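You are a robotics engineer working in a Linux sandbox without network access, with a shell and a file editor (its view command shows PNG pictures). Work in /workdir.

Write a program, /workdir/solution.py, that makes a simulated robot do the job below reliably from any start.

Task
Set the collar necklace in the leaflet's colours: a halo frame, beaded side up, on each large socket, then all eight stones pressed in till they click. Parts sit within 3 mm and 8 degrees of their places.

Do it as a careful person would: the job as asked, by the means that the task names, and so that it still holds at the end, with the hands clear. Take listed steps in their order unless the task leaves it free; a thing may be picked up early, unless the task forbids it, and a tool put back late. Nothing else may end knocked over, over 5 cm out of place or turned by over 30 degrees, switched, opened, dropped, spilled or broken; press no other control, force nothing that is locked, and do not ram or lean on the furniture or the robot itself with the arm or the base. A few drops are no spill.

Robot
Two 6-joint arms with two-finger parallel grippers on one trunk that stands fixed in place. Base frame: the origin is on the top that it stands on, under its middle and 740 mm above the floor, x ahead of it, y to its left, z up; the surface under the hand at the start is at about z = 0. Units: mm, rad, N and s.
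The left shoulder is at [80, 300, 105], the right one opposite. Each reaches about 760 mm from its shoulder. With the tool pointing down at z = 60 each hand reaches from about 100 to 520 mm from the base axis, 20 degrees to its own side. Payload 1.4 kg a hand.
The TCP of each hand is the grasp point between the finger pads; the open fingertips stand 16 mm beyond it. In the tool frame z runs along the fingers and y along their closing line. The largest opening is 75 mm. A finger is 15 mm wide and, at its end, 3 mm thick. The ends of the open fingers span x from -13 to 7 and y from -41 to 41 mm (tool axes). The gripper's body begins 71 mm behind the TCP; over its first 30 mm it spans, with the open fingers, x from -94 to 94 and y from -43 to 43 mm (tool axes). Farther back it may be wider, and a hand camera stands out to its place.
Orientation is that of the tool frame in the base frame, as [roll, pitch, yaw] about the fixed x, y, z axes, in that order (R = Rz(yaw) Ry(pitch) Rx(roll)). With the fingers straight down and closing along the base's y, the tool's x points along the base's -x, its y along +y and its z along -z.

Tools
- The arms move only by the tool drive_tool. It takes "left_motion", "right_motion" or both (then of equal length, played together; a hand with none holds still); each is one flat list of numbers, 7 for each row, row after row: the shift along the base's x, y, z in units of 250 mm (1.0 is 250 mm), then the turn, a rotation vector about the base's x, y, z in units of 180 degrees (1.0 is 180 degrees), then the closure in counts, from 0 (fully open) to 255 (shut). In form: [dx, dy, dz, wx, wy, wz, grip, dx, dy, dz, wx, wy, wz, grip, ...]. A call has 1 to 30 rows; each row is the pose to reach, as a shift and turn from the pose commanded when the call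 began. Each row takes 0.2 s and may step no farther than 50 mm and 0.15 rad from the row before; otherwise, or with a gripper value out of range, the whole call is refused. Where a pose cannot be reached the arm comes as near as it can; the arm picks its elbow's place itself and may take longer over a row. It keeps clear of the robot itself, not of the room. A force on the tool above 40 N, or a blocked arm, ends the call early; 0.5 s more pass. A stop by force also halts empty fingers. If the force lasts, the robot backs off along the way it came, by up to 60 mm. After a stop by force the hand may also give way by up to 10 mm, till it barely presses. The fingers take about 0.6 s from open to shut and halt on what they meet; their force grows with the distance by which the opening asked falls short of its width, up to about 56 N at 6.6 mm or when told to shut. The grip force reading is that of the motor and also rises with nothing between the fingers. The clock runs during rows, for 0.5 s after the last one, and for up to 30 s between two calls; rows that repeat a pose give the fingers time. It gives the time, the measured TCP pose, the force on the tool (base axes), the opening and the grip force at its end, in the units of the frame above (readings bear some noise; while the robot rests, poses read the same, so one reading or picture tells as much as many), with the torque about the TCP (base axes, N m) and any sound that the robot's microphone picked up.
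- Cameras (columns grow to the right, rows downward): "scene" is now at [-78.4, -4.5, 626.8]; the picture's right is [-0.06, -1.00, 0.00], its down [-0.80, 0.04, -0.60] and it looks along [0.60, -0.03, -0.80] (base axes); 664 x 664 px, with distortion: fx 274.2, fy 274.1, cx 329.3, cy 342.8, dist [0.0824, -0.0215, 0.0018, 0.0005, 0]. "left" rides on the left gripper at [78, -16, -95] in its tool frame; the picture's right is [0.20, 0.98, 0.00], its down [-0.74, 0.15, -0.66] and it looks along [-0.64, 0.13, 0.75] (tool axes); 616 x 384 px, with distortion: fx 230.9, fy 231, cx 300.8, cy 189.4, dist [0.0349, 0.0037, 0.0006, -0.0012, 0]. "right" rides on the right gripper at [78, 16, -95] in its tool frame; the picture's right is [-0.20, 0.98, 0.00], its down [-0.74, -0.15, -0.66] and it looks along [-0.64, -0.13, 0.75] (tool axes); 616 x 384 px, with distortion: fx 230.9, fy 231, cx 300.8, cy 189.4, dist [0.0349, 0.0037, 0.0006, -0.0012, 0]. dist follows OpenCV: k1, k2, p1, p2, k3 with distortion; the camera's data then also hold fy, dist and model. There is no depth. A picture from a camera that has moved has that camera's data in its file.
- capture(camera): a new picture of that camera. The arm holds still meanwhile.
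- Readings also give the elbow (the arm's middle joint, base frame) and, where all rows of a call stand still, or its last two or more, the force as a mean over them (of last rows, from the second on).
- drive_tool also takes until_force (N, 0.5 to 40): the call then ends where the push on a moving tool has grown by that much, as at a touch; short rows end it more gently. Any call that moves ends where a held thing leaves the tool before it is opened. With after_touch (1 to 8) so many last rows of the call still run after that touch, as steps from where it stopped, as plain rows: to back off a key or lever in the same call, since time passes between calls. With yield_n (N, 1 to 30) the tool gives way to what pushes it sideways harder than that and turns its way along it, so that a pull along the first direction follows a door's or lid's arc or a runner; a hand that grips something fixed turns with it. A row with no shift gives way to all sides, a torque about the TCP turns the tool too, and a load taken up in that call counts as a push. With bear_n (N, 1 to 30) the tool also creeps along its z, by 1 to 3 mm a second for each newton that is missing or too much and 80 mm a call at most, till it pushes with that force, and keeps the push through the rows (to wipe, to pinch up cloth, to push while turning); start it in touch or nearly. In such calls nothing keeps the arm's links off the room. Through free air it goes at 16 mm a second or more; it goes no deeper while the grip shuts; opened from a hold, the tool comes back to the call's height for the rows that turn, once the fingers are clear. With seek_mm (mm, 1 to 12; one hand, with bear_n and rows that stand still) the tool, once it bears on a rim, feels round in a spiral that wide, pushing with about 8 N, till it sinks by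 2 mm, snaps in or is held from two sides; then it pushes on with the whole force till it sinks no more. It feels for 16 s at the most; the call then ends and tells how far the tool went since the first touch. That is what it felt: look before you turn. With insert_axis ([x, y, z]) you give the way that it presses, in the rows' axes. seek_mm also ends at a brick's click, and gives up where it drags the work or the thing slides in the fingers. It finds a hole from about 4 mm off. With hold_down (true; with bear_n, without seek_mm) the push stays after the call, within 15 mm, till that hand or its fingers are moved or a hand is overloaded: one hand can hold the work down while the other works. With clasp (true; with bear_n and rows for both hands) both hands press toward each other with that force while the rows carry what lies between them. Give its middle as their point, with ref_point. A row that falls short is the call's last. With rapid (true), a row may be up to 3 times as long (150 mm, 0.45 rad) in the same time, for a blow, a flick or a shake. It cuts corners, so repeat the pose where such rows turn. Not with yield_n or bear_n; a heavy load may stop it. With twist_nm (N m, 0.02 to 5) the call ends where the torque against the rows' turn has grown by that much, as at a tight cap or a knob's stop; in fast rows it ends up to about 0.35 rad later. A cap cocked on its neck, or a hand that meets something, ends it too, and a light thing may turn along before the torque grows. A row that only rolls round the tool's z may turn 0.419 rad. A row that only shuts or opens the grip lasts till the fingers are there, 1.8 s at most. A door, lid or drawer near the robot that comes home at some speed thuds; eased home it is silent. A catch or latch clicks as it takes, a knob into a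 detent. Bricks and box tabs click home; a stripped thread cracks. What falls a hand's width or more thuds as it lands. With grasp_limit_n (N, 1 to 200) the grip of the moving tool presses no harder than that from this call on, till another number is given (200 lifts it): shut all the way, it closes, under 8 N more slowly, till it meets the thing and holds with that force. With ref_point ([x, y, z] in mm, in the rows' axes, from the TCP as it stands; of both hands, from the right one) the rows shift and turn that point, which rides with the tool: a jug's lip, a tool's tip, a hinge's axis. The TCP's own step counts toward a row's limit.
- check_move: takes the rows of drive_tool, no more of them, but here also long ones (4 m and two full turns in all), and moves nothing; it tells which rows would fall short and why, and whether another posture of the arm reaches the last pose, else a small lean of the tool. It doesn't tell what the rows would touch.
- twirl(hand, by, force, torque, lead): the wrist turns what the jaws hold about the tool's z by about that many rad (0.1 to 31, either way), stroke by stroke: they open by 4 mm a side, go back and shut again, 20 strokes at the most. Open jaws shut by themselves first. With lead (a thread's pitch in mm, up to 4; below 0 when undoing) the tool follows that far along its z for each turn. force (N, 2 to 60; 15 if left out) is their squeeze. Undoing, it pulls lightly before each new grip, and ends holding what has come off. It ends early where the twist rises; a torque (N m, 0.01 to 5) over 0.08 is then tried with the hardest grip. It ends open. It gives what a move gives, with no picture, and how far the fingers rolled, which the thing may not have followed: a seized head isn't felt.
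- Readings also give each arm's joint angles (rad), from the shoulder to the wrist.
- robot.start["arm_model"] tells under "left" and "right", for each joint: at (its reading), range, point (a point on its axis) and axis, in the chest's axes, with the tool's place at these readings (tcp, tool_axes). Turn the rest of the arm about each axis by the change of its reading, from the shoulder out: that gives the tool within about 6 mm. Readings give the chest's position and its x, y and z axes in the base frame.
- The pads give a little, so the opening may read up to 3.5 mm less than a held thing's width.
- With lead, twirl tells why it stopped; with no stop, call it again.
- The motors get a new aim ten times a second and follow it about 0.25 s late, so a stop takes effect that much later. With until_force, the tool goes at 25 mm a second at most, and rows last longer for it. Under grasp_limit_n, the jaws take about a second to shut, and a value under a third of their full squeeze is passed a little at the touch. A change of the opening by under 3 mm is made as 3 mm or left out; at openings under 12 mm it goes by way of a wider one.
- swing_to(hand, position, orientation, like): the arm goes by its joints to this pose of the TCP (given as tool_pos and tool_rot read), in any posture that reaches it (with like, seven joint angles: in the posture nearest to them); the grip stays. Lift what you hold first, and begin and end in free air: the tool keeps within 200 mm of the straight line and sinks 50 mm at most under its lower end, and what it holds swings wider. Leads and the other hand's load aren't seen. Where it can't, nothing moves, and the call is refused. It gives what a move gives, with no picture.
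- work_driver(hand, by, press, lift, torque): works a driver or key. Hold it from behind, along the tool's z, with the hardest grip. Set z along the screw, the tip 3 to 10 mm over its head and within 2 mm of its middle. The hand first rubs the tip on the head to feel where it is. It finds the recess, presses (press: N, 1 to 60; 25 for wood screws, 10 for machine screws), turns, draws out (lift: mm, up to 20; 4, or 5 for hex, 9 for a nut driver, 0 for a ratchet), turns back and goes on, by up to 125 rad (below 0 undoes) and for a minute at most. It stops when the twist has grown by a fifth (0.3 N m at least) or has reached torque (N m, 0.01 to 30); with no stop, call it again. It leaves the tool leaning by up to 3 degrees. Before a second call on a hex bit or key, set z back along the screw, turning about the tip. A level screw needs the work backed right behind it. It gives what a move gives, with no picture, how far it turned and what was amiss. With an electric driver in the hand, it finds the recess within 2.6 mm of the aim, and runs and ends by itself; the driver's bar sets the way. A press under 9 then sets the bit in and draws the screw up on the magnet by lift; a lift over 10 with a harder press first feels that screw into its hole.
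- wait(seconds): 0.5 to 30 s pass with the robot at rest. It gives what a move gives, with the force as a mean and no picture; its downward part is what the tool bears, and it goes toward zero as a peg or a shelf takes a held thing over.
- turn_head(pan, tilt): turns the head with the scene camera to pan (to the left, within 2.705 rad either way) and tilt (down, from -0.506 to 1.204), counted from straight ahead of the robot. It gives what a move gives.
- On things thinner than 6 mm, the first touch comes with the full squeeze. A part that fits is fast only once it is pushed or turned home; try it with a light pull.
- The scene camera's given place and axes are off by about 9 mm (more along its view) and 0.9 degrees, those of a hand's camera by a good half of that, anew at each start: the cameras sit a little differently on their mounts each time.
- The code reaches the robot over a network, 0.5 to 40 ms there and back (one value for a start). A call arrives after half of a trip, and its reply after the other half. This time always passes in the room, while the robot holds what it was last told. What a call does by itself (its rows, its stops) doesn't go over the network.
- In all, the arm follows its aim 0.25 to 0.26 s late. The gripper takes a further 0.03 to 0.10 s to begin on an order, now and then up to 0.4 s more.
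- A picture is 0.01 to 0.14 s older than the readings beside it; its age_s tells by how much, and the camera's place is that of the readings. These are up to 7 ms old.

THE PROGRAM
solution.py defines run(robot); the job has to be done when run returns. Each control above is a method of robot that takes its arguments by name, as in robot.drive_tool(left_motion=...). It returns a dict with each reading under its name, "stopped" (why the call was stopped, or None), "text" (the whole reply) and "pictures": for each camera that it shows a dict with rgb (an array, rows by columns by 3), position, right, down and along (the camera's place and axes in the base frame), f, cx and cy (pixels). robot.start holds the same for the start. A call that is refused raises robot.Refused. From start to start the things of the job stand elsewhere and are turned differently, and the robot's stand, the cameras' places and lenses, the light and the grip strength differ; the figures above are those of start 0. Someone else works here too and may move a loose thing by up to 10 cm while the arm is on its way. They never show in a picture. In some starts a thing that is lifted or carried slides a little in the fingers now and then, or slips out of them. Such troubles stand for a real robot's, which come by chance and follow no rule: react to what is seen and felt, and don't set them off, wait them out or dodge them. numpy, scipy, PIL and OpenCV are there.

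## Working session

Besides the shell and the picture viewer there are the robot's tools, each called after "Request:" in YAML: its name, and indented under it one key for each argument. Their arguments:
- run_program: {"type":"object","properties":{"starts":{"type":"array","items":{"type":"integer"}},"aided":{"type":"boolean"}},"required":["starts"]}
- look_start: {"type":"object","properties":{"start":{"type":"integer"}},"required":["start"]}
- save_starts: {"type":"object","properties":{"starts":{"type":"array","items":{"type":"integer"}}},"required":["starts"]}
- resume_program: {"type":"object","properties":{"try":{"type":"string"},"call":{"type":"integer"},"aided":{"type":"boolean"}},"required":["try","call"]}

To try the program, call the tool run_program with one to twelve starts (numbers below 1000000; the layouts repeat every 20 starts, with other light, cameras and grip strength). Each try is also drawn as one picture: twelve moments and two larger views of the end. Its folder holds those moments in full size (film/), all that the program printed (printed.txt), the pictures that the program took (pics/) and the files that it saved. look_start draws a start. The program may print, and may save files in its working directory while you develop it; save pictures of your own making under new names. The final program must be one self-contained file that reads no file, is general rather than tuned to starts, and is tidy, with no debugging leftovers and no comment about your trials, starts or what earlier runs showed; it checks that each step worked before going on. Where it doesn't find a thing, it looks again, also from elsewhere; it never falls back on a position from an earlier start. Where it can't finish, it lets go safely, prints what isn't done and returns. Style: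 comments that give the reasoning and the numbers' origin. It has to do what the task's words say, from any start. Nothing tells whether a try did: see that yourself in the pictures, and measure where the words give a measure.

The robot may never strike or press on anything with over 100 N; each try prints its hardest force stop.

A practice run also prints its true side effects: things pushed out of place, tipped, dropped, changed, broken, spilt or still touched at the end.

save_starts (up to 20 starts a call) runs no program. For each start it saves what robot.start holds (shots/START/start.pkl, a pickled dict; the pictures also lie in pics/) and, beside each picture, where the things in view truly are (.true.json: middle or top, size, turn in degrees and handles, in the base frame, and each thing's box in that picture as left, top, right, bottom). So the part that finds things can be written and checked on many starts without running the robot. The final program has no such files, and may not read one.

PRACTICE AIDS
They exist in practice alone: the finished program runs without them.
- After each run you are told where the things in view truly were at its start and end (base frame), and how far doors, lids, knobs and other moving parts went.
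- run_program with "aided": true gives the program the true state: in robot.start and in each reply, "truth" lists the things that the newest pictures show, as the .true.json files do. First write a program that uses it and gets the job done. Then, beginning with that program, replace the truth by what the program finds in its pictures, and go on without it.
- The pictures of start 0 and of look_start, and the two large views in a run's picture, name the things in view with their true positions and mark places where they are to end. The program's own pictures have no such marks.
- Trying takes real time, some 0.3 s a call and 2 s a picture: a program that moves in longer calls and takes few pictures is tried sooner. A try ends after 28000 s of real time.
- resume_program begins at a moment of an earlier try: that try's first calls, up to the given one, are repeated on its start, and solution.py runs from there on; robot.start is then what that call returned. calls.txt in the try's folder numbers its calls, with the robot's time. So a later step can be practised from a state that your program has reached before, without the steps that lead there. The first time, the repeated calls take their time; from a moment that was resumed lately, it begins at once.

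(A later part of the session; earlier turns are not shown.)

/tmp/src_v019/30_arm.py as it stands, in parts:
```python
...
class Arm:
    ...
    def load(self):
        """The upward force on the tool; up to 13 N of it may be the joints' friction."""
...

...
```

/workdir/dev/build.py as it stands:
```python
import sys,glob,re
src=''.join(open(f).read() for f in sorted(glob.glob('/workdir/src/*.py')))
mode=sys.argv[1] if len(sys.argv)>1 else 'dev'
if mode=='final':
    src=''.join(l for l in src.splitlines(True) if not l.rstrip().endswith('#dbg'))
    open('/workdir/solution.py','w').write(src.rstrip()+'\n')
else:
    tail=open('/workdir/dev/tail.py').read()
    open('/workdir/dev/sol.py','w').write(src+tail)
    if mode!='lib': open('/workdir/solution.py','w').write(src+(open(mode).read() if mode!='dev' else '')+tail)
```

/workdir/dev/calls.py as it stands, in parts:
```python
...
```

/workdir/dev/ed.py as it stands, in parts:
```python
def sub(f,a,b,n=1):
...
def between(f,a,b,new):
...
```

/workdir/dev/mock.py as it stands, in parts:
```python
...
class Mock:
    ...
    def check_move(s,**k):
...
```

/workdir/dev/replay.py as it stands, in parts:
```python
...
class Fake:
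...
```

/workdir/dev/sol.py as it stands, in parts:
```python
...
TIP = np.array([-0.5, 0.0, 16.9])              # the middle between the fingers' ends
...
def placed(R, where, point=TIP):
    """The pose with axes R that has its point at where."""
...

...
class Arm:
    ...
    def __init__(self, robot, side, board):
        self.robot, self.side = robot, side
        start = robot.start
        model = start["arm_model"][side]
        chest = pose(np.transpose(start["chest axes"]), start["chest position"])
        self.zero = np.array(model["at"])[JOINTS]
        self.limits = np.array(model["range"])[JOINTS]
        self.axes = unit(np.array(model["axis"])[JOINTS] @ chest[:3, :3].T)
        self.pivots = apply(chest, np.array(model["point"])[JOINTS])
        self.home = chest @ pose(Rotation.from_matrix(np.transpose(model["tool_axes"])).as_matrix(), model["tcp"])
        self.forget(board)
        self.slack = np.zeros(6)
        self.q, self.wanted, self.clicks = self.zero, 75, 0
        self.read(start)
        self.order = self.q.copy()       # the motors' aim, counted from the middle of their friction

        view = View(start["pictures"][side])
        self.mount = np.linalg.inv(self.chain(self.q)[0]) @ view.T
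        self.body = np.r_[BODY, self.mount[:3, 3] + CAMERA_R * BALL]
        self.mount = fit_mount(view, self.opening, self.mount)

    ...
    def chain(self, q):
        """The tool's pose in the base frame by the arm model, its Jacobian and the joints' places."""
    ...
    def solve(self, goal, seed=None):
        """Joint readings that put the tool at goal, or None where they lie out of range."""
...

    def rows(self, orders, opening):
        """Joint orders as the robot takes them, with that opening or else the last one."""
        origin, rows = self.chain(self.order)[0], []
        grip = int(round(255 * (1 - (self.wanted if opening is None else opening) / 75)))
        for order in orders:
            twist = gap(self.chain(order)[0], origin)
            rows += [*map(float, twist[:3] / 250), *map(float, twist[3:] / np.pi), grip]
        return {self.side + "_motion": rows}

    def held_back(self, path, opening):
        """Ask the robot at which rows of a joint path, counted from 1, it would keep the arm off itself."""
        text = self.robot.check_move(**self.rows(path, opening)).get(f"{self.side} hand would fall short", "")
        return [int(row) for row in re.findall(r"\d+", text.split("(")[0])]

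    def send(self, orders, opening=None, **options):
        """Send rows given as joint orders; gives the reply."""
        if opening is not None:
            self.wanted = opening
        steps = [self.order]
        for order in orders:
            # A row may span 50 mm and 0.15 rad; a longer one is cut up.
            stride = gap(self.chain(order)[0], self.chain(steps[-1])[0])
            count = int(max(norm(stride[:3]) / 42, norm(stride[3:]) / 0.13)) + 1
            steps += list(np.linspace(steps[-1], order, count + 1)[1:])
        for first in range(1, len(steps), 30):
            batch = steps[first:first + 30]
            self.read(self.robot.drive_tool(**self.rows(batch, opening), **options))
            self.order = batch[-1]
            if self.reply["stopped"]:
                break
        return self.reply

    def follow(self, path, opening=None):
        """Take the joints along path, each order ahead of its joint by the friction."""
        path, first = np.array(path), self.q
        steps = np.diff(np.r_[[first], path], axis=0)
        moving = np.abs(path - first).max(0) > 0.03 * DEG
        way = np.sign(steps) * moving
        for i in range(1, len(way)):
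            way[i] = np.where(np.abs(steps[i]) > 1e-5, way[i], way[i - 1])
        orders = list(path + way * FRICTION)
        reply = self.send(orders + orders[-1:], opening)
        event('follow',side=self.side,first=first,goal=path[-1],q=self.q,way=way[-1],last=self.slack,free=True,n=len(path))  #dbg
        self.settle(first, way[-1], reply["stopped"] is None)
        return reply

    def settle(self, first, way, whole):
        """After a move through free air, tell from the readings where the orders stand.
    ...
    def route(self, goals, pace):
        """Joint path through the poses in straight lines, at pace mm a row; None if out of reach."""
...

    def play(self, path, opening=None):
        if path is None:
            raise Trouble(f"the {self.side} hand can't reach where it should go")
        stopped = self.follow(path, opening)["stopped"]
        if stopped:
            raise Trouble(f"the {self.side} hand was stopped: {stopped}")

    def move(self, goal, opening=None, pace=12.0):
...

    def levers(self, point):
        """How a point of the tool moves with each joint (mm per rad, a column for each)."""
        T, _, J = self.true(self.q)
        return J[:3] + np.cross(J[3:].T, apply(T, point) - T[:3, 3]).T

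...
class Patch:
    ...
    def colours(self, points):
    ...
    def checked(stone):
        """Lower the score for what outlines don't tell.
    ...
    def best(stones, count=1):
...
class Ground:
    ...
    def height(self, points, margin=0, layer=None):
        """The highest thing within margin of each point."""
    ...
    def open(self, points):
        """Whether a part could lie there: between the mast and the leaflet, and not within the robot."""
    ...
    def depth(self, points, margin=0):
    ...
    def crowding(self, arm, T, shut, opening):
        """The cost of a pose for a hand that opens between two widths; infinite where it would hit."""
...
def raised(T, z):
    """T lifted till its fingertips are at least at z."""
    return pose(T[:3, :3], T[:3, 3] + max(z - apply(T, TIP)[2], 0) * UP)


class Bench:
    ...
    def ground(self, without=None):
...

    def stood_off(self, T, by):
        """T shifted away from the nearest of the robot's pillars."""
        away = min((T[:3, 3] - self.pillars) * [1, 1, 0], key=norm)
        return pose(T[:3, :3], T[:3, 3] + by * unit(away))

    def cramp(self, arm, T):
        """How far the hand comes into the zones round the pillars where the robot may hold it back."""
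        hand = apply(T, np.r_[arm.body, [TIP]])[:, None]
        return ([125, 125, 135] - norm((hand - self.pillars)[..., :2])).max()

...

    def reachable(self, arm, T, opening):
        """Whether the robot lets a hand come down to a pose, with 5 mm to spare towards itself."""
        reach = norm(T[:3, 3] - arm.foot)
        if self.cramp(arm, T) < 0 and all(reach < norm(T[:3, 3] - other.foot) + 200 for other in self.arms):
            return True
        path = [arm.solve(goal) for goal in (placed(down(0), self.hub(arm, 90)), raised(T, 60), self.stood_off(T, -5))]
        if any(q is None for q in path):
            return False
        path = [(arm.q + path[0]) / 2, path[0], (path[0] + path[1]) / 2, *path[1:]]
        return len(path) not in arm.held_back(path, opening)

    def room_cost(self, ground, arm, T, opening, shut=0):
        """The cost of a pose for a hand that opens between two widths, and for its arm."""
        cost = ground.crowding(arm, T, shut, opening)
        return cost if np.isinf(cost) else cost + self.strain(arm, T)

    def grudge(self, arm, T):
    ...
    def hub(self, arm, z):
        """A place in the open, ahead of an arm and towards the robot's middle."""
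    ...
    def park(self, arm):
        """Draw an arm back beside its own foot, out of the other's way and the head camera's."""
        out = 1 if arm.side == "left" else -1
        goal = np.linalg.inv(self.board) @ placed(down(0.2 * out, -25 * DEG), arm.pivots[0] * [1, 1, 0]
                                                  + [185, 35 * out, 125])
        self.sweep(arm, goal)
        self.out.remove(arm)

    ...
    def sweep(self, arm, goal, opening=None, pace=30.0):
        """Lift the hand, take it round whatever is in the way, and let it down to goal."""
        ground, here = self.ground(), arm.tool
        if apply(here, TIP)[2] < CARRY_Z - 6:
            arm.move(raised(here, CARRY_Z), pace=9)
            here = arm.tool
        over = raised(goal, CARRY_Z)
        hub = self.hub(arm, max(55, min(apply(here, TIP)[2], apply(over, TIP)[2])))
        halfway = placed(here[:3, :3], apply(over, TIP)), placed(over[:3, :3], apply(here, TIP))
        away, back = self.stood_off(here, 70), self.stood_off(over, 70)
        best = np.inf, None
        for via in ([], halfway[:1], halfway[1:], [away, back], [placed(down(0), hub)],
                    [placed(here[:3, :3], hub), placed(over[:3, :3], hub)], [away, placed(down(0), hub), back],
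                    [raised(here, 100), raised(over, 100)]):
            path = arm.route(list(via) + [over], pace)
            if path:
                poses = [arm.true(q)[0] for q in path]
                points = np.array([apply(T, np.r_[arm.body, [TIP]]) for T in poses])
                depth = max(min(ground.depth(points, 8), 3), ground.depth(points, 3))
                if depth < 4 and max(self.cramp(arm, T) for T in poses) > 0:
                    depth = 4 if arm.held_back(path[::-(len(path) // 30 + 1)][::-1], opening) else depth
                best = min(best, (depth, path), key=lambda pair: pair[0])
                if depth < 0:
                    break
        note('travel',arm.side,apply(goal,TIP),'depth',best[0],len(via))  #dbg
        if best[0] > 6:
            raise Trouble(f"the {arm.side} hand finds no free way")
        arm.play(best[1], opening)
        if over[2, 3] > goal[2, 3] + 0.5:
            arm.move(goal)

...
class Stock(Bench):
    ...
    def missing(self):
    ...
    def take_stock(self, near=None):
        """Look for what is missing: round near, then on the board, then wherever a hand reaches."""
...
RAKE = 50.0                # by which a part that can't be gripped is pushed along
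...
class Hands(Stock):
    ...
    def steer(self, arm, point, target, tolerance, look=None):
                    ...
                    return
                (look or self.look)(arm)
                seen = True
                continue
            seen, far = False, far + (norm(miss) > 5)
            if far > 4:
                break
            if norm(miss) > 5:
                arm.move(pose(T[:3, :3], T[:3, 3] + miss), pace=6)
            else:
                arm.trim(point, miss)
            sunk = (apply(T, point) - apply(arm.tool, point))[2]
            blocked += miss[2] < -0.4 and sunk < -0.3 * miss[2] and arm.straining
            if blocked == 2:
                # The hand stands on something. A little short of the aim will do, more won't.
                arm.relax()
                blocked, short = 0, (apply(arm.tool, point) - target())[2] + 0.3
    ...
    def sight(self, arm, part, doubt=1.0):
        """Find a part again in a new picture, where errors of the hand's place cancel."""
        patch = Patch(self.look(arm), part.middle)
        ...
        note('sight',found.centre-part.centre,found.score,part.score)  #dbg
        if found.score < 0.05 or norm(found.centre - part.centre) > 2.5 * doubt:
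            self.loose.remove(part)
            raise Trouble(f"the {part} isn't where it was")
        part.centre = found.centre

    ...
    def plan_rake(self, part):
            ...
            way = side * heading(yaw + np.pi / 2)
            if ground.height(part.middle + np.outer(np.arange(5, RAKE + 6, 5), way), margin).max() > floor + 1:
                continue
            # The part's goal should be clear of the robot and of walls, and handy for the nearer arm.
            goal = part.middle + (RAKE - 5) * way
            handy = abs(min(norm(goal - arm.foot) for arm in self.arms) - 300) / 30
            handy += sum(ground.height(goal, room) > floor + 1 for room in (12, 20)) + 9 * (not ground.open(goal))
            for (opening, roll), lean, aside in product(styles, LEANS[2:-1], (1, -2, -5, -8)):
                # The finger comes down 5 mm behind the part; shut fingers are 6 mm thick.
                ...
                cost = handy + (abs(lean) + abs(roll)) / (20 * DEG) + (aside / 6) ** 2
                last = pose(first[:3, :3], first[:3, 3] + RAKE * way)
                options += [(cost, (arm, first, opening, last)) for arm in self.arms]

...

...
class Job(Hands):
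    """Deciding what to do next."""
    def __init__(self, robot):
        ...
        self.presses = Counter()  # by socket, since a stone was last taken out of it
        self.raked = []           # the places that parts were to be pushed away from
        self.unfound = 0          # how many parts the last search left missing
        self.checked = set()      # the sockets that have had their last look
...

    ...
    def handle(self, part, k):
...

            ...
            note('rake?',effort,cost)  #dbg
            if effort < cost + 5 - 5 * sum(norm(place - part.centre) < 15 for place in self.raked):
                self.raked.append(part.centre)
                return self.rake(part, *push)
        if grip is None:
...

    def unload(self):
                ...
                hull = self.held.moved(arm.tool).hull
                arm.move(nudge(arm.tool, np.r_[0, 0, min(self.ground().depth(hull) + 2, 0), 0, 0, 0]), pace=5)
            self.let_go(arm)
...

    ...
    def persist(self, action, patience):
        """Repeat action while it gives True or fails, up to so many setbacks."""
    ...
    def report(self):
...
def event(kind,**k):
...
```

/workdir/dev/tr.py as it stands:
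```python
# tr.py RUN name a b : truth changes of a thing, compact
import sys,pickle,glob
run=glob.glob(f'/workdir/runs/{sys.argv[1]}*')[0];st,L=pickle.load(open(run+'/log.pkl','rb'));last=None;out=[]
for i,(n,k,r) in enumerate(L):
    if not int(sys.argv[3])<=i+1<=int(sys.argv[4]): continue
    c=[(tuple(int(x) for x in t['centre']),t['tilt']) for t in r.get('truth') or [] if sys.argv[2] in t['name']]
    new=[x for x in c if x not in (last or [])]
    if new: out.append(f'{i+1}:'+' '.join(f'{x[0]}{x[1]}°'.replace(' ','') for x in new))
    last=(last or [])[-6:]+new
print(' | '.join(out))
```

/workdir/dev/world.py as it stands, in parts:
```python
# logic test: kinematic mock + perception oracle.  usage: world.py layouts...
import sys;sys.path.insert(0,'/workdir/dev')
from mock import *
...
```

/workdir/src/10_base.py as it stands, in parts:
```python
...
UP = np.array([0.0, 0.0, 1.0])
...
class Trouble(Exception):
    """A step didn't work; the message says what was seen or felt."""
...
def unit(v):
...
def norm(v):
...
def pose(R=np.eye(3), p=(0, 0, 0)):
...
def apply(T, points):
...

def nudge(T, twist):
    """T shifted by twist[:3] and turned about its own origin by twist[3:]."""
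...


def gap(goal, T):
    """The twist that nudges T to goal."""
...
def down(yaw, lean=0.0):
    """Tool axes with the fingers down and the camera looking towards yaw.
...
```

Request:
run_program:
  starts: [217]
  aided: true

```text
start 217: the program ran to its end; ended at 14 s after 86 calls; force stops 0; side effects: none; picture: runs/024_start217/film.png
truly, at the start (base frame, mm): gold halo frame middle [287.0, 33.0, 17.0], turned -90.0 degrees; black halo frame middle [287.0, 89.0, 17.0], turned -90.0 degrees; gold halo frame middle [287.0, -293.0, 17.0], turned -90.0 degrees; black halo frame middle [287.0, -237.0, 17.0], turned -90.0 degrees; gold halo frame middle [231.0, 89.0, 17.0], turned -90.0 degrees; teal snap stone middle [337.0, -302.0, 15.0], turned 149.0 degrees; pink snap stone middle [269.0, -22.0, 15.0], turned 65.0 degrees; purple snap stone middle [410.0, -64.0, 19.0], turned 59.0 degrees; pink snap stone middle [131.0, -101.0, 15.0], turned -96.0 degrees; teal snap stone middle [197.0, -130.0, 17.0], turned 40.0 degrees; white mini snap middle [217.0, -83.0, 15.0], turned 120.0 degrees; red mini snap middle [114.0, -207.0, 5.0], turned 65.0 degrees; white mini snap middle [291.0, -149.0, 14.0], turned 31.0 degrees; necklace leaflet middle [537.0, -102.0, 133.0], turned -90.0 degrees; necklace project board middle [267.0, -102.0, 9.0], turned -90.0 degrees; collar necklace middle [263.0, -102.0, 11.0], turned -90.0 degrees
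truly, at the end (base frame, mm): gold halo frame middle [287.0, 33.0, 17.0], turned -90.0 degrees; black halo frame middle [287.0, 89.0, 17.0], turned -90.0 degrees; gold halo frame middle [287.0, -293.0, 17.0], turned -90.0 degrees; black halo frame middle [287.0, -237.0, 17.0], turned -90.0 degrees; gold halo frame middle [231.0, 89.0, 17.0], turned -90.0 degrees; teal snap stone middle [337.0, -302.0, 15.0], turned 149.0 degrees; pink snap stone middle [269.0, -22.0, 15.0], turned 65.0 degrees; purple snap stone middle [410.0, -64.0, 19.0], turned 59.0 degrees; pink snap stone middle [131.0, -101.0, 15.0], turned -96.0 degrees; teal snap stone middle [197.0, -130.0, 17.0], turned 40.0 degrees; white mini snap middle [217.0, -83.0, 15.0], turned 120.0 degrees; red mini snap middle [114.0, -207.0, 5.0], turned 65.0 degrees; white mini snap middle [291.0, -149.0, 14.0], turned 31.0 degrees; collar necklace middle [263.0, -102.0, 11.0], turned -90.0 degrees; necklace project board middle [267.0, -102.0, 9.0], turned -90.0 degrees; necklace leaflet middle [537.0, -102.0, 133.0], turned -90.0 degrees
75 75 xxxxxooooooooooooooo
75 0 xxxxxooooooooooooooo
0 75 xxoooooooooooooooooo
0 0 xxoooooooooooooooooo
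calls 86 real s 9 cpu 1
```

```bash
cd /workdir && python3 - <<'E'
import sys;sys.path.insert(0,'/workdir/dev')
from ed import *
between('A','    def rows(self, orders, opening):','        return [int(row)','''    def rows(self, orders):
        """Joint orders as the robot takes them."""
        origin, rows = self.chain(self.order)[0], []
        for order in orders:
            twist = gap(self.chain(order)[0], origin)
            rows += [*map(float, twist[:3] / 250), *map(float, twist[3:] / np.pi), self.grip]
        return {self.side + "_motion": rows}

    def held_back(self, path):
        """Ask the robot at which rows of a joint path, counted from 1, it would keep the arm off itself."""
        text = self.robot.check_move(**self.rows(path)).get(f"{self.side} hand would fall short", "")
''')
sub('A','            self.wanted = opening\n','            self.grip = int(round(255 * (1 - opening / 75)))\n')
sub('A','self.rows(batch, opening)','self.rows(batch)')
sub('A','self.q, self.wanted, self.clicks = self.zero, 75, 0','self.q, self.grip, self.clicks = self.zero, 0, 0')
between('N','    def reachable(self','    def room_cost(','''    def reachable(self, arm, T, opening):
        """Whether the robot lets a hand come down to a pose, with 5 mm to spare towards itself.

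        It judges by the fingers as they are, so a wider opening has to be spared as well.
        """
        reach, spare = norm(T[:3, 3] - arm.foot), 5 + max(opening - arm.opening, 0) / 3
        if self.cramp(arm, T) < 0 and all(reach < norm(T[:3, 3] - other.foot) + 200 for other in self.arms):
            return True
        goals = placed(down(0), self.hub(arm, 90)), raised(T, 60), self.stood_off(T, -spare)
        path = [arm.solve(goal) for goal in goals]
        if any(q is None for q in path):
            return False
        path = [(arm.q + path[0]) / 2, path[0], (path[0] + path[1]) / 2, *path[1:]]
        return len(path) not in arm.held_back(path)

''')
sub('N','[::-1], opening) else','[::-1]) else')
sub('N','''        self.sweep(arm, goal)
        self.out.remove''','''        self.sweep(arm, goal, 0)
        self.out.remove''')
sub('N','''    def room_cost(self, ground, arm, T, opening, shut=0):
        """The cost of a pose for a hand that opens between two widths, and for its arm."""
        cost = ground.crowding(arm, T, shut, opening)''','''    def room_cost(self, ground, arm, T, opening):
        """The cost of a pose for a hand with that opening, and for its arm."""
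        cost = ground.crowding(arm, T, 0, opening)''')
E
cat > dev/exp10.py <<'E'
def run(robot):
    job=Job(robot);job.take_stock();job.colours=(['gold','black','gold','black','gold'],['teal','pink','purple','pink','teal','white','red','white'])
    job.unfound=sum(job.missing.values())
    def hard(p): return -min(norm((p.centre-job.pillars)[:,:2]))
    colour=max(job.loose,key=hard).colour
    ks=[k for k,c in enumerate(job.colours[1]) if c==colour]
    job.wanted=lambda:[(k,colour) for k in ks if k not in job.stones and job.tries[colour]<8]
    job.look_over=lambda:job.checked.update(job.stones)
    job.persist(job.step,10);job.persist(job.retire,3);job.report()
E
python3 dev/build.py dev/exp10.py; timeout 550 python3 dev/world.py 19 17 2>&1 | cut -c1-400
```

```text
19 calls 762 checks 137 cpu 103 5 8 restages 2 grip costs 1.1 0.5 0.6 1.0 0.8 1.0 1.1 2.9 0.2 0.3 0.3 0.4 2.3 1.7 1.0 | Setback: the right hand finds no free way.
17 calls 1764 checks 776 cpu 237 5 7 restages 4 grip costs 0.4 0.4 1.4 0.6 0.8 1.2 0.8 1.1 0.7 1.2 0.6 0.8 0.3 0.6 0.4 inf inf inf inf inf inf inf inf 0.6 inf inf inf inf inf inf inf inf | Not done: the stone in socket 7.
```

```bash
cd /workdir && grep -n -B6 -A6 '!!' /tmp/notes19.txt | cut -c1-160; grep -E "rake " /tmp/notes17.txt | cut -c1-160
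```

```text
49-[0] travel right [137.17 -44.31  38.  ] depth -26.00 0
50-[0] travel right [146.13 -55.99  38.  ] depth -11.98 1
51-[0] travel right [134.03 -68.09  38.  ] depth -11.38 1
52-[0] inspect pink large stone [132.44 -56.33  18.65] -> ('pink large stone', array([132.44, -56.33,  18.65]), 44, 0.6)
53-[0] travel right [-287.31  148.87   38.  ] depth -12.36 0
54-[0] travel right [-307.56  160.56   38.  ] depth 14.87 2
55:[0] !!  the right hand finds no free way
56-[0] travel right [-125.84 -284.25  125.  ] depth -36.21 2
57-[0] travel left [-80.   220.25  55.  ] depth -35.26 0
58-[0] travel left [-62.9  110.12  55.  ] depth -47.00 0
59-[0] travel left [ 43.97 106.03  55.  ] depth -47.00 0
60-[0] travel left [130.   100.25  55.  ] depth -47.00 0
61-[0] travel left [130.   220.25  55.  ] depth -47.00 0
[0] rake right [-158.08 -119.73    4.08] [-158.08  -69.73    4.08] [ 0.17 -0.43 -0.89] 0
[0] rake right [-158.08 -119.73    4.08] [-158.08  -69.73    4.08] [ 0.17 -0.43 -0.89] 0
[0] rake right [-158.08 -119.73    4.08] [-158.08  -69.73    4.08] [ 0.17 -0.43 -0.89] 0
[0] rake right [-158.08 -119.73    4.08] [-158.08  -69.73    4.08] [ 0.17 -0.43 -0.89] 0
[0] rake right [-158.08 -119.73    4.08] [-158.08  -69.73    4.08] [ 0.17 -0.43 -0.89] 0
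[0] rake right [-158.08 -119.73    4.08] [-158.08  -69.73    4.08] [ 0.17 -0.43 -0.89] 0
[0] rake right [-158.08 -119.73    4.08] [-158.08  -69.73    4.08] [ 0.17 -0.43 -0.89] 0
[0] rake right [-158.08 -119.73    4.08] [-158.08  -69.73    4.08] [ 0.17 -0.43 -0.89] 0
[0] rake right [-158.08 -119.73    4.08] [-158.08  -69.73    4.08] [ 0.17 -0.43 -0.89] 0
[0] rake right [-158.08 -119.73    4.08] [-158.08  -69.73    4.08] [ 0.17 -0.43 -0.89] 0
[0] rake right [-158.08 -119.73    4.08] [-158.08  -69.73    4.08] [ 0.17 -0.43 -0.89] 0
[0] rake right [-158.08 -119.73    4.08] [-158.08  -69.73    4.08] [ 0.17 -0.43 -0.89] 0
[0] rake right [-158.08 -119.73    4.08] [-158.08  -69.73    4.08] [ 0.17 -0.43 -0.89] 0
[0] rake right [-158.08 -119.73    4.08] [-158.08  -69.73    4.08] [ 0.17 -0.43 -0.89] 0
[0] rake right [-158.08 -119.73    4.08] [-158.08  -69.73    4.08] [ 0.17 -0.43 -0.89] 0
[0] rake right [-158.08 -119.73    4.08] [-158.08  -69.73    4.08] [ 0.17 -0.43 -0.89] 0
```

Request:
run_program:
  starts: [217,219]
  aided: true

```text
start 217: the program ran to its end; ended at 940 s after 1891 calls; force stops 0; side effects: none; picture: runs/025_start217/film.png
truly, at the start (base frame, mm): gold halo frame middle [287.0, 33.0, 17.0], turned -90.0 degrees; black halo frame middle [287.0, 89.0, 17.0], turned -90.0 degrees; gold halo frame middle [287.0, -293.0, 17.0], turned -90.0 degrees; black halo frame middle [287.0, -237.0, 17.0], turned -90.0 degrees; gold halo frame middle [231.0, 89.0, 17.0], turned -90.0 degrees; teal snap stone middle [337.0, -302.0, 15.0], turned 149.0 degrees; pink snap stone middle [269.0, -22.0, 15.0], turned 65.0 degrees; purple snap stone middle [410.0, -64.0, 19.0], turned 59.0 degrees; pink snap stone middle [131.0, -101.0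, 15.0], turned -96.0 degrees; teal snap stone middle [197.0, -130.0, 17.0], turned 40.0 degrees; white mini snap middle [217.0, -83.0, 15.0], turned 120.0 degrees; red mini snap middle [114.0, -207.0, 5.0], turned 65.0 degrees; white mini snap middle [291.0, -149.0, 14.0], turned 31.0 degrees; necklace leaflet middle [537.0, -102.0, 133.0], turned -90.0 degrees; necklace project board middle [267.0, -102.0, 9.0], turned -90.0 degrees; collar necklace middle [263.0, -102.0, 11.0], turned -90.0 degrees
truly, at the end (base frame, mm): gold halo frame middle [287.0, 33.0, 17.0], turned -90.0 degrees; black halo frame middle [287.0, 89.0, 17.0], turned -90.0 degrees; gold halo frame middle [287.0, -293.0, 17.0], turned -90.0 degrees; black halo frame middle [287.0, -237.0, 17.0], turned -90.0 degrees; gold halo frame middle [231.0, 89.0, 17.0], turned -90.0 degrees; teal snap stone middle [337.0, -302.0, 15.0], turned 149.0 degrees; pink snap stone middle [278.0, -104.0, 15.0], turned 105.0 degrees; purple snap stone middle [410.0, -64.0, 19.0], turned 59.0 degrees; pink snap stone middle [131.0, -101.0, 15.0], turned -96.0 degrees; teal snap stone middle [197.0, -12.0, 15.0], turned -45.0 degrees; white mini snap middle [328.0, -103.0, 14.0], turned 122.0 degrees; red mini snap middle [114.0, -208.0, 5.0], turned 64.0 degrees; white mini snap middle [291.0, -149.0, 14.0], turned 31.0 degrees; collar necklace middle [263.0, -102.0, 11.0], turned -90.0 degrees; necklace project board middle [267.0, -102.0, 9.0], turned -90.0 degrees; necklace leaflet middle [537.0, -102.0, 133.0], turned -90.0 degrees
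Not done: the frame on socket 1, the frame on socket 2, the frame on socket 3, the frame on socket 4, the frame on socket 5, the stone in socket 1, the stone in socket 2, the stone in socket 3, the stone in socket 4, the stone in socket 5, the stone in socket 6, the stone in socket 7, the stone in socket 8.
calls 1891 real s 770 cpu 292

start 219: the program ran to its end; ended at 473 s after 352 calls; force stops 0; side effects: none; picture: runs/025_start219/film.png
truly, at the start (base frame, mm): gold halo frame middle [387.0, 83.0, 17.0], turned -90.0 degrees; black halo frame middle [387.0, 139.0, 17.0], turned -90.0 degrees; gold halo frame middle [387.0, -243.0, 17.0], turned -90.0 degrees; black halo frame middle [387.0, -187.0, 17.0], turned -90.0 degrees; gold halo frame middle [331.0, 139.0, 17.0], turned -90.0 degrees; teal snap stone middle [476.0, -256.0, 15.0], turned -116.0 degrees; pink snap stone middle [501.0, -108.0, 17.0], turned 45.0 degrees; purple snap stone middle [368.0, -90.0, 15.0], turned 83.0 degrees; pink snap stone middle [310.0, -86.0, 17.0], turned 39.0 degrees; teal snap stone middle [238.0, 235.0, 7.0], turned 149.0 degrees; white mini snap middle [68.0, 100.0, 6.0], turned 152.0 degrees; red mini snap middle [208.0, -201.0, 6.0], turned 95.0 degrees; white mini snap middle [450.0, -15.0, 16.0], turned -173.0 degrees; necklace project board middle [367.0, -52.0, 9.0], turned -90.0 degrees; collar necklace middle [363.0, -52.0, 11.0], turned -90.0 degrees; necklace leaflet middle [637.0, -52.0, 133.0], turned -90.0 degrees
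truly, at the end (base frame, mm): gold halo frame middle [387.0, 83.0, 17.0], turned -90.0 degrees; black halo frame middle [387.0, 139.0, 17.0], turned -90.0 degrees; gold halo frame middle [387.0, -243.0, 17.0], turned -90.0 degrees; black halo frame middle [387.0, -187.0, 17.0], turned -90.0 degrees; gold halo frame middle [331.0, 139.0, 17.0], turned -90.0 degrees; teal snap stone middle [476.0, -256.0, 15.0], turned -116.0 degrees; pink snap stone middle [501.0, -108.0, 17.0], turned 44.0 degrees; purple snap stone middle [368.0, -90.0, 15.0], turned 83.0 degrees; pink snap stone middle [300.0, -142.0, 15.0], turned 138.0 degrees; teal snap stone middle [238.0, 235.0, 7.0], turned 149.0 degrees; white mini snap middle [285.0, -91.0, 16.0], turned -150.0 degrees; red mini snap middle [208.0, -201.0, 6.0], turned 95.0 degrees; white mini snap middle [285.0, -15.0, 16.0], turned -163.0 degrees; collar necklace middle [362.0, -53.0, 11.0], turned -90.0 degrees; necklace project board middle [367.0, -52.0, 9.0], turned -90.0 degrees
Setback: the right hand finds no free way.
Not done: the frame on socket 1, the frame on socket 2, the frame on socket 3, the frame on socket 4, the frame on socket 5, the stone in socket 1, the stone in socket 2, the stone in socket 3, the stone in socket 4, the stone in socket 5, the stone in socket 7.
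calls 352 real s 280 cpu 58
```

```bash
cd /workdir && python3 dev/brief.py 025 | cut -c1-260; grep -E "rake|steer|blocked" runs/025_start217/notes.txt | tail -32 | cut -c1-160; python3 dev/tr.py 025_start217 red 1 2000 | cut -c1-600
```

```text
## 025_start217

111 pinkL [2.12 79.83 16.9] 0.00 -> None g0.44(right,-10,0,1.2,1.4,9) h[1.45 0.03 12.89] SET [10. 0. 8.] 0.39 0.08 0.00
155 tealL [-70.45 -27.94 19.2] 0.00 -> None g0.48(right,55,0,1.2,1.4,9) h[0.29 0.63 13.18] SET [-70. 90. 8.] 0.92 0.76 0.00 SL179[0.12, -0.81]
202 whiteM [-50.4 20.53 17.94] 22.88 -> None g1.36(right,85,0,1.2,1.9,9) h[-0.75 -0.17 12.45] SET [60. 0. 8.] 1.55 -22.57 0.00
290 redM [-154.52 -104.54 9.13] 20.92 -> 6 gNone
474 redM [-154.59 -104.6 9.] 20.98 -> 6 gNone
662 redM [-154.46 -104.09 7.96] 35.00 -> 6 gNone
843 redM [-154.61 -104.56 9.17] 20.25 -> 6 gNone
1034 redM [-154.55 -104.62 8.75] 0.00 -> 6 gNone gNone
1285 redM [-154.68 -104.68 9.] 21.33 -> 6 gNone
1478 redM [-154.71 -104.63 9.15] 21.49 -> 6 gNone
1671 redM [-154.85 -105.06 8.75] 0.00 -> 6 gNone gNone
## 025_start219

109 pinkL [-58.23 -33.98 18.56] 25.89 -> None g1.31(right,-10,0,1.2,2.0,9) h[1.46 0.06 13.12] SET [-70. -90. 8.] 1.52 26.15 0.00
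168 whiteM [-299.72 152.94 7.96] 35.00 -> 5 g4.13(right,-25,0,1.2,2.2,9) h[2.14 -0.06 12.44] SL203[-0.69, 0.23] SET [-100. -100. 8.] 2.80 34.36 3.36 !!203 the right hand finds no free way SET [-100. -80. 8.] 2.93 34.36 3.36 SL209[0.65, -0.15]
223 whiteM [83.41 36.9 19.05] 0.00 -> 5 g1.25(right,35,-10,1.2,1.6,9) h[-0.78 0.28 12.68] s258[0.06 0.53 -2.67] SNAP18
272 whiteM [-100.48 -80.31 15.96] 35.00 -> 7 g2.39(right,115,20,1.2,1.8,9) h[-0.37 0.01 13.17] SET [-100. -80. 8.] 1.98 -14.64 0.00
312 whiteM [-99.98 -82.38 16.75] 0.00 -> 7 g0.32(right,55,0,1.2,1.4,9) h[-0.06 -0.25 13.01] s343[0. -0.42 -2.82] SNAP18
[376] rake? 16.33 inf
[376] rake right [-157.29  -90.82    4.33] [-161.64 -140.63    4.33] [ 0.3  -0.44 -0.84] 0
[381] steer 2 [ 0.33 -1.24  1.34]
[383] steer 2 [ 0.02 -0.83 -0.34]
[562] rake? 16.71 inf
[562] rake right [-154.47  -90.62    5.25] [-158.83 -140.43    5.25] [ 0.3  -0.44 -0.84] 0
[567] steer 2 [ 0.32 -0.22 -0.07]
[570] steer 3 [ 0.16 -0.25  0.37]
[747] rake? 17.33 inf
[747] rake right [-156.97  -90.87    4.33] [-161.32 -140.68    4.33] [ 0.3  -0.44 -0.84] 0
[752] steer 2 [-0.02 -1.29 -0.05]
[754] steer 2 [-0.04 -1.02 -0.21]
[929] rake? 16.33 inf
[929] rake right [-157.33  -90.69    4.33] [-161.69 -140.5     4.33] [ 0.3  -0.44 -0.84] 0
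[934] steer 2 [ 0.11  0.29 -0.12]
[936] steer 2 [-0.38  0.68  0.06]
[1187] rake? 15.92 inf
[1187] rake right [-155.18  -90.26    5.25] [-159.54 -140.07    5.25] [ 0.3  -0.44 -0.84] 0
[1192] steer 2 [ 0.92 -0.75  0.03]
[1195] steer 3 [ 0.06 -0.35 -0.1 ]
[1380] rake? 16.72 inf
[1380] rake right [-154.54  -90.69    5.25] [-158.9  -140.5     5.25] [ 0.3  -0.44 -0.84] 0
[1385] steer 2 [ 0.61  0.9  -0.19]
[1387] steer 2 [ 0.71 -0.08  0.14]
[1569] rake? 16.33 inf
[1569] rake right [-157.39  -90.79    4.33] [-161.75 -140.6     4.33] [ 0.3  -0.44 -0.84] 0
[1574] steer 2 [ 0.59  0.09 -0.93]
[1577] steer 3 [0.47 0.62 0.03]
[1840] rake? 15.94 inf
[1840] rake right [-155.48  -90.7     5.25] [-159.84 -140.51    5.25] [ 0.3  -0.44 -0.84] 0
[1845] steer 2 [-0.31  0.75 -0.49]
[1848] steer 3 [ 0.16 -0.21 -0.3 ]
1:(114,-207,5)35° | 1578:(114,-208,5)35°
```

```bash
cd /workdir && python3 dev/calls.py 025_start217 377 386 | cut -c1-200; grep -n -B12 -A3 '!!' runs/025_start219/notes.txt | cut -c1-150 | tail -12
```

```text
377 check_move {'right_motion': [-0.010808584136017544, 0.018127375685941843, -0.014422595153407202, 0.004044524773557061, 0.011280793488026377, 0.00020186924432571477, 255, -0.03127446772716667, 0.04
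378 right 21 [-148.3  156.4  -96.9] [-24.4  12.8   4.2] 255 pos [  91.4 -181.9   43. ] F [-0.1 -3.3 -0.5] q [ 80.   -6.3 133.5  76.7 108.2  88.4] w 0.0  
379 right 2 [  1.1  -1.1 -12.6] [ 0.3 -0.9  0.6] 255 pos [  92.3 -179.9   33.7] F [0.4 0.1 2.1] q [ 80.8  -5.5 134.9  74.  109.   88.8] w 0.0  
380 right 2 [ 2.  -0.  -4.6] [-0.3  0.4 -0.1] 255 pos [  93.9 -179.4   28.3] F [-0.8  0.4  1. ] q [ 80.3  -4.5 135.5  72.5 109.2  88.6] w 0.0  
381 capture {'camera': 'right'}
382 right 5 [  0.1  -1.3 -13.2] [-0.1 -0.  -0. ] 255 pos [  94.3 -180.    15.6] F [-0.9  0.8  1.3] q [ 80.3  -3.  137.4  69.2 109.2  88.6] w 0.0  
383 capture {'camera': 'right'}
384 right 15 [ -5.1 -49.4   2.8] [ 1.6 -0.6  0.1] 255 pos [  94.1 -185.3   17.6] F [-1.1  3.8  0.3] q [ 80.   -5.8 138.9  69.3 109.4  88.7] w 0.0  
385 right 8 [ 4.4 32.5 37.2] [ 4.1 -0.9 -0.7] 255 pos [  98.9 -157.1   51.4] F [ 1.9  0.2 -1.9] q [ 80.2  -6.2 129.5  75.9 109.5  89.3] w 0.0  
386 check_move {'right_motion': [0.3576459943795335, 0.15926214970989236, 0.09869214740756047, 0.0467329852562334, 0.08650373447342309, -0.005877509840667364, 255, 0.8947777321793444, -0.0261332098154
97-[187] sight [ 0.25 -0.1   0.02] 0.34 0.33
98-[198] sight [0.46 0.09 0.03] 0.36 0.33
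99-[198] steer 16 [0.33 0.45 0.28]
100-[199] soft 12.50
101-[201] gauge [ 2.14 -0.06 12.44] [-0.27 -0.06 -0.04] 0.13 w 11.50 free [-0.06 -0.06 -0.01] [ 0.   -0.37  0.  ] 0.13
102-[203] gauge [ 1.46  0.17 12.47] [-0.69  0.23  0.02] 0.03 w 11.50 free [-0.2   0.25  0.05] [ 0.  -4.6  0. ] 0.05
103-[203] down [-100. -100.    8.] 2.80 34.36 3.36
104-[203] travel right [-99.83 -99.72  20.01] depth 476.31 2
105:[203] !!  the right hand finds no free way
106-[204] down [-100.  -80.    8.] 2.93 34.36 3.36
107-[205] travel right [-99.99 -79.67  20.01] depth -23.45 2
108-[209] gauge [ 2.1   0.02 12.47] [ 0.65 -0.15  0.  ] 0.11 w 11.50 free [0.01 0.02 0.08] [ 0.   -5.99  0.  ] 0.12
```

```bash
cd /workdir && python3 - <<'E'
import sys;sys.path.insert(0,'/workdir/dev')
from ed import *
between('N','    def stood_off(self','    def cramp(','')
sub('N','''        goals = placed(down(0), self.hub(arm, 90)), raised(T, 60), self.stood_off(T, -spare)
''','''        inward = unit(min((self.pillars - T[:3, 3]) * [1, 1, 0], key=norm))
        goals = placed(down(0), self.hub(arm, 90)), raised(T, 60), shifted(T, spare * inward)
''')
sub('N','''        away, back = self.stood_off(here, 70), self.stood_off(over, 70)
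''','''        away, back = (shifted(T, 90 * self.board[0, :3]) for T in (here, over))
''')
sub('N','''    return pose(T[:3, :3], T[:3, 3] + max(z - apply(T, TIP)[2], 0) * UP)''','''    return shifted(T, max(z - apply(T, TIP)[2], 0) * UP)''')
sub('B','''def nudge(T, twist):''','''def shifted(T, by):
    return pose(T[:3, :3], T[:3, 3] + by)


def nudge(T, twist):''')
sub('H','arm.move(pose(T[:3, :3], T[:3, 3] + miss), pace=6)','arm.move(shifted(T, miss), pace=6)')
sub('H','''                last = pose(first[:3, :3], first[:3, 3] + RAKE * way)
                options += [(cost, (arm, first, opening, last)) for arm in self.arms]''','''                options += [(cost, (arm, first, opening, shifted(first, RAKE * way))) for arm in self.arms]''')
sub('J','arm.move(nudge(arm.tool, np.r_[0, 0, min(self.ground().depth(hull) + 2, 0), 0, 0, 0]), pace=5)','arm.move(shifted(arm.tool, min(self.ground().depth(hull) + 2, 0) * UP), pace=5)')
sub('H','''            if ground.height(part.middle + np.outer(np.arange(5, RAKE + 6, 5), way), margin).max() > floor + 1:
                continue
            # The part's goal should be clear of the robot and of walls, and handy for the nearer arm.
            goal = part.middle + (RAKE - 5) * way
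            handy = abs(min(norm(goal - arm.foot) for arm in self.arms) - 300) / 30
            handy += sum(ground.height(goal, room) > floor + 1 for room in (12, 20)) + 9 * (not ground.open(goal))
''','''            # The way must be free and not lead towards the robot; its end should be clear of walls and handy.
            goal = part.middle + (RAKE - 5) * way
            if (ground.height(part.middle + np.outer(np.arange(5, RAKE + 6, 5), way), margin).max() > floor + 1
                    or norm(self.pillars - goal).min() < min(norm(self.pillars - part.middle).min(), 170)):
                continue
            handy = abs(min(norm(goal - arm.foot) for arm in self.arms) - 300) / 30
            handy += sum(ground.height(goal, room) > floor + 1 for room in (12, 20)) + 9 * (not ground.open(goal))
''')
sub('H','''        self.loose.remove(part)
        self.last_seen = part.centre + (last - first)[:3, 3]
''','''        # Should the part still be here afterwards, then this push has failed.
        self.failures.append(self.attempt)
        self.loose.remove(part)
        self.last_seen = part.centre + (last - first)[:3, 3]
''')
sub('J','''            if effort < cost + 5 - 5 * sum(norm(place - part.centre) < 15 for place in self.raked):
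                self.raked.append(part.centre)
''','''            if effort < cost + 5:
''')
sub('J','''        self.raked = []           # the places that parts were to be pushed away from
''','')
sub('A','''        reply = self.send(orders + orders[-1:], opening)
        event('follow',side=self.side,first=first,goal=path[-1],q=self.q,way=way[-1],last=self.slack,free=True,n=len(path))  #dbg
        self.settle(first, way[-1], reply["stopped"] is None)
        return reply
''','''        stopped = self.send(orders + orders[-1:], opening)["stopped"]
        event('follow',side=self.side,first=first,goal=path[-1],q=self.q,way=way[-1],last=self.slack,free=True,n=len(path))  #dbg
        # Near itself, the robot holds an arm back without saying so.
        short = norm(gap(self.chain(path[-1])[0], self.chain(self.q)[0])[:3])
        self.settle(first, way[-1], not stopped and short < 15)
        if stopped or short >= 15:
            raise Trouble(f"the {self.side} hand ends {short:.0f} mm short of its goal; {stopped or 'it was held back'}")
''')
between('A','    def play(self','    def levers(','''    def move(self, goal, pace=12.0):
        path = self.route([goal], pace)
        if path is None:
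            raise Trouble(f"the {self.side} hand can't reach where it should go")
        self.follow(path)

''')
sub('N','arm.play(best[1], opening)','arm.follow(best[1], opening)')
E
grep -n "\.move(" src/*.py | grep -v "pace=" ; python3 - <<'E'
import pickle,glob,sys;sys.path.insert(0,'/workdir/dev')
from replay import *
for d in sorted(glob.glob('/workdir/runs/022*')):
    st,L=pickle.load(open(d+'/log.pkl','rb'));R=Fake();R.start=st;A={a.side:a for a in Job(R).arms}
    s=[(norm(gap(A[e['side']].chain(e['goal'])[0],A[e['side']].chain(e['q'])[0])[:3]),n) for n,k,e in pickle.load(open(d+'/ev.pkl','rb')) if k=='follow' and not L[n-1][2]['stopped']]
    print(d[-3:],len(s),np.percentile([x for x,_ in s],[50,90,99]),[(round(x),n) for x,n in sorted(s)[-5:]])
E
```

```text
src/60_bench.py:199:            arm.move(goal)
203 227 [2.38 4.61 7.41] [(7, 515), (7, 35), (7, 637), (8, 33), (9, 107)]
208 207 [2.27 5.12 7.38] [(7, 793), (7, 514), (7, 147), (8, 81), (8, 707)]
209 189 [2.19 4.31 6.56] [(6, 750), (6, 65), (6, 26), (7, 654), (8, 24)]
217 296 [2.35 4.81 6.64] [(7, 1277), (7, 2901), (7, 1537), (8, 804), (9, 19)]
218 272 [2.18 4.92 7.31] [(7, 954), (7, 953), (7, 78), (8, 1022), (8, 741)]
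219 230 [2.14 4.51 6.88] [(7, 77), (7, 50), (7, 476), (7, 30), (8, 7)]
```

```bash
cd /workdir && sed -i "s/    job.look_over=/    job.in_the_way=lambda p:False\n    job.look_over=/" dev/exp10.py && python3 dev/build.py dev/exp10.py
```

```text
(no output)
```

Request:
run_program:
  starts: [217,232]
  aided: true

```text
start 217: the program ran to its end; ended at 431 s after 1294 calls; force stops 0; side effects: none; picture: runs/026_start217/film.png
truly, at the start (base frame, mm): gold halo frame middle [287.0, 33.0, 17.0], turned -90.0 degrees; black halo frame middle [287.0, 89.0, 17.0], turned -90.0 degrees; gold halo frame middle [287.0, -293.0, 17.0], turned -90.0 degrees; black halo frame middle [287.0, -237.0, 17.0], turned -90.0 degrees; gold halo frame middle [231.0, 89.0, 17.0], turned -90.0 degrees; teal snap stone middle [337.0, -302.0, 15.0], turned 149.0 degrees; pink snap stone middle [269.0, -22.0, 15.0], turned 65.0 degrees; purple snap stone middle [410.0, -64.0, 19.0], turned 59.0 degrees; pink snap stone middle [131.0, -101.0, 15.0], turned -96.0 degrees; teal snap stone middle [197.0, -130.0, 17.0], turned 40.0 degrees; white mini snap middle [217.0, -83.0, 15.0], turned 120.0 degrees; red mini snap middle [114.0, -207.0, 5.0], turned 65.0 degrees; white mini snap middle [291.0, -149.0, 14.0], turned 31.0 degrees; necklace leaflet middle [537.0, -102.0, 133.0], turned -90.0 degrees; necklace project board middle [267.0, -102.0, 9.0], turned -90.0 degrees; collar necklace middle [263.0, -102.0, 11.0], turned -90.0 degrees
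truly, at the end (base frame, mm): gold halo frame middle [287.0, 33.0, 17.0], turned -90.0 degrees; black halo frame middle [287.0, 89.0, 17.0], turned -90.0 degrees; gold halo frame middle [287.0, -293.0, 17.0], turned -90.0 degrees; black halo frame middle [287.0, -237.0, 17.0], turned -90.0 degrees; gold halo frame middle [231.0, 89.0, 17.0], turned -90.0 degrees; teal snap stone middle [337.0, -302.0, 15.0], turned 149.0 degrees; pink snap stone middle [269.0, -22.0, 15.0], turned 65.0 degrees; purple snap stone middle [410.0, -64.0, 19.0], turned 59.0 degrees; pink snap stone middle [131.0, -101.0, 15.0], turned -96.0 degrees; teal snap stone middle [197.0, -130.0, 17.0], turned 40.0 degrees; white mini snap middle [217.0, -83.0, 15.0], turned 120.0 degrees; red mini snap middle [114.0, -207.0, 5.0], turned 65.0 degrees; white mini snap middle [291.0, -149.0, 14.0], turned 31.0 degrees; collar necklace middle [263.0, -102.0, 11.0], turned -90.0 degrees; necklace project board middle [267.0, -102.0, 9.0], turned -90.0 degrees; necklace leaflet middle [537.0, -102.0, 133.0], turned -90.0 degrees
Setback: no hand can get at the red mini stone.
Setback: no hand can get at the red mini stone.
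Setback: no hand can get at the red mini stone.
Setback: no hand can get at the red mini stone.
Setback: no hand can get at the red mini stone.
Setback: no hand can get at the red mini stone.
Setback: no hand can get at the red mini stone.
Setback: no hand can get at the red mini stone.
Not done: the frame on socket 1, the frame on socket 2, the frame on socket 3, the frame on socket 4, the frame on socket 5, the stone in socket 1, the stone in socket 2, the stone in socket 3, the stone in socket 4, the stone in socket 5, the stone in socket 6, the stone in socket 7, the stone in socket 8.
calls 1294 real s 410 cpu 154

start 232: the program ran to its end; ended at 220 s after 180 calls; force stops 0; side effects: none; picture: runs/026_start232/film.png
truly, at the start (base frame, mm): gold halo frame middle [337.0, 83.0, 17.0], turned -90.0 degrees; black halo frame middle [337.0, 139.0, 17.0], turned -90.0 degrees; gold halo frame middle [337.0, -243.0, 17.0], turned -90.0 degrees; black halo frame middle [337.0, -187.0, 17.0], turned -90.0 degrees; gold halo frame middle [281.0, 139.0, 17.0], turned -90.0 degrees; teal snap stone middle [330.0, 2.0, 15.0], turned -177.0 degrees; pink snap stone middle [399.0, -6.0, 15.0], turned -179.0 degrees; purple snap stone middle [387.0, -259.0, 15.0], turned -148.0 degrees; pink snap stone middle [205.0, -235.0, 15.0], turned -5.0 degrees; teal snap stone middle [91.0, 89.0, 7.0], turned -160.0 degrees; white mini snap middle [186.0, 109.0, 13.0], turned 167.0 degrees; red mini snap middle [157.0, -243.0, 6.0], turned -4.0 degrees; white mini snap middle [357.0, -102.0, 14.0], turned -39.0 degrees; necklace project board middle [317.0, -52.0, 9.0], turned -90.0 degrees; collar necklace middle [313.0, -52.0, 11.0], turned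 -90.0 degrees; necklace leaflet middle [587.0, -52.0, 133.0], turned -90.0 degrees
truly, at the end (base frame, mm): gold halo frame middle [337.0, 83.0, 17.0], turned -90.0 degrees; black halo frame middle [337.0, 139.0, 17.0], turned -90.0 degrees; gold halo frame middle [337.0, -243.0, 17.0], turned -90.0 degrees; black halo frame middle [337.0, -187.0, 17.0], turned -90.0 degrees; gold halo frame middle [281.0, 139.0, 17.0], turned -90.0 degrees; teal snap stone middle [330.0, 2.0, 15.0], turned -177.0 degrees; pink snap stone middle [399.0, -6.0, 15.0], turned -179.0 degrees; purple snap stone middle [387.0, -259.0, 15.0], turned -148.0 degrees; pink snap stone middle [205.0, -235.0, 15.0], turned -5.0 degrees; teal snap stone middle [91.0, 89.0, 7.0], turned -160.0 degrees; white mini snap middle [186.0, 109.0, 13.0], turned 167.0 degrees; red mini snap middle [228.0, -53.0, 16.0], turned 47.0 degrees; white mini snap middle [357.0, -102.0, 14.0], turned -39.0 degrees; collar necklace middle [312.0, -52.0, 11.0], turned -89.0 degrees; necklace project board middle [317.0, -52.0, 9.0], turned -90.0 degrees; necklace leaflet middle [587.0, -52.0, 133.0], turned -90.0 degrees
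Not done: the frame on socket 1, the frame on socket 2, the frame on socket 3, the frame on socket 4, the frame on socket 5, the stone in socket 1, the stone in socket 2, the stone in socket 3, the stone in socket 4, the stone in socket 5, the stone in socket 6, the stone in socket 8.
calls 180 real s 145 cpu 41
```

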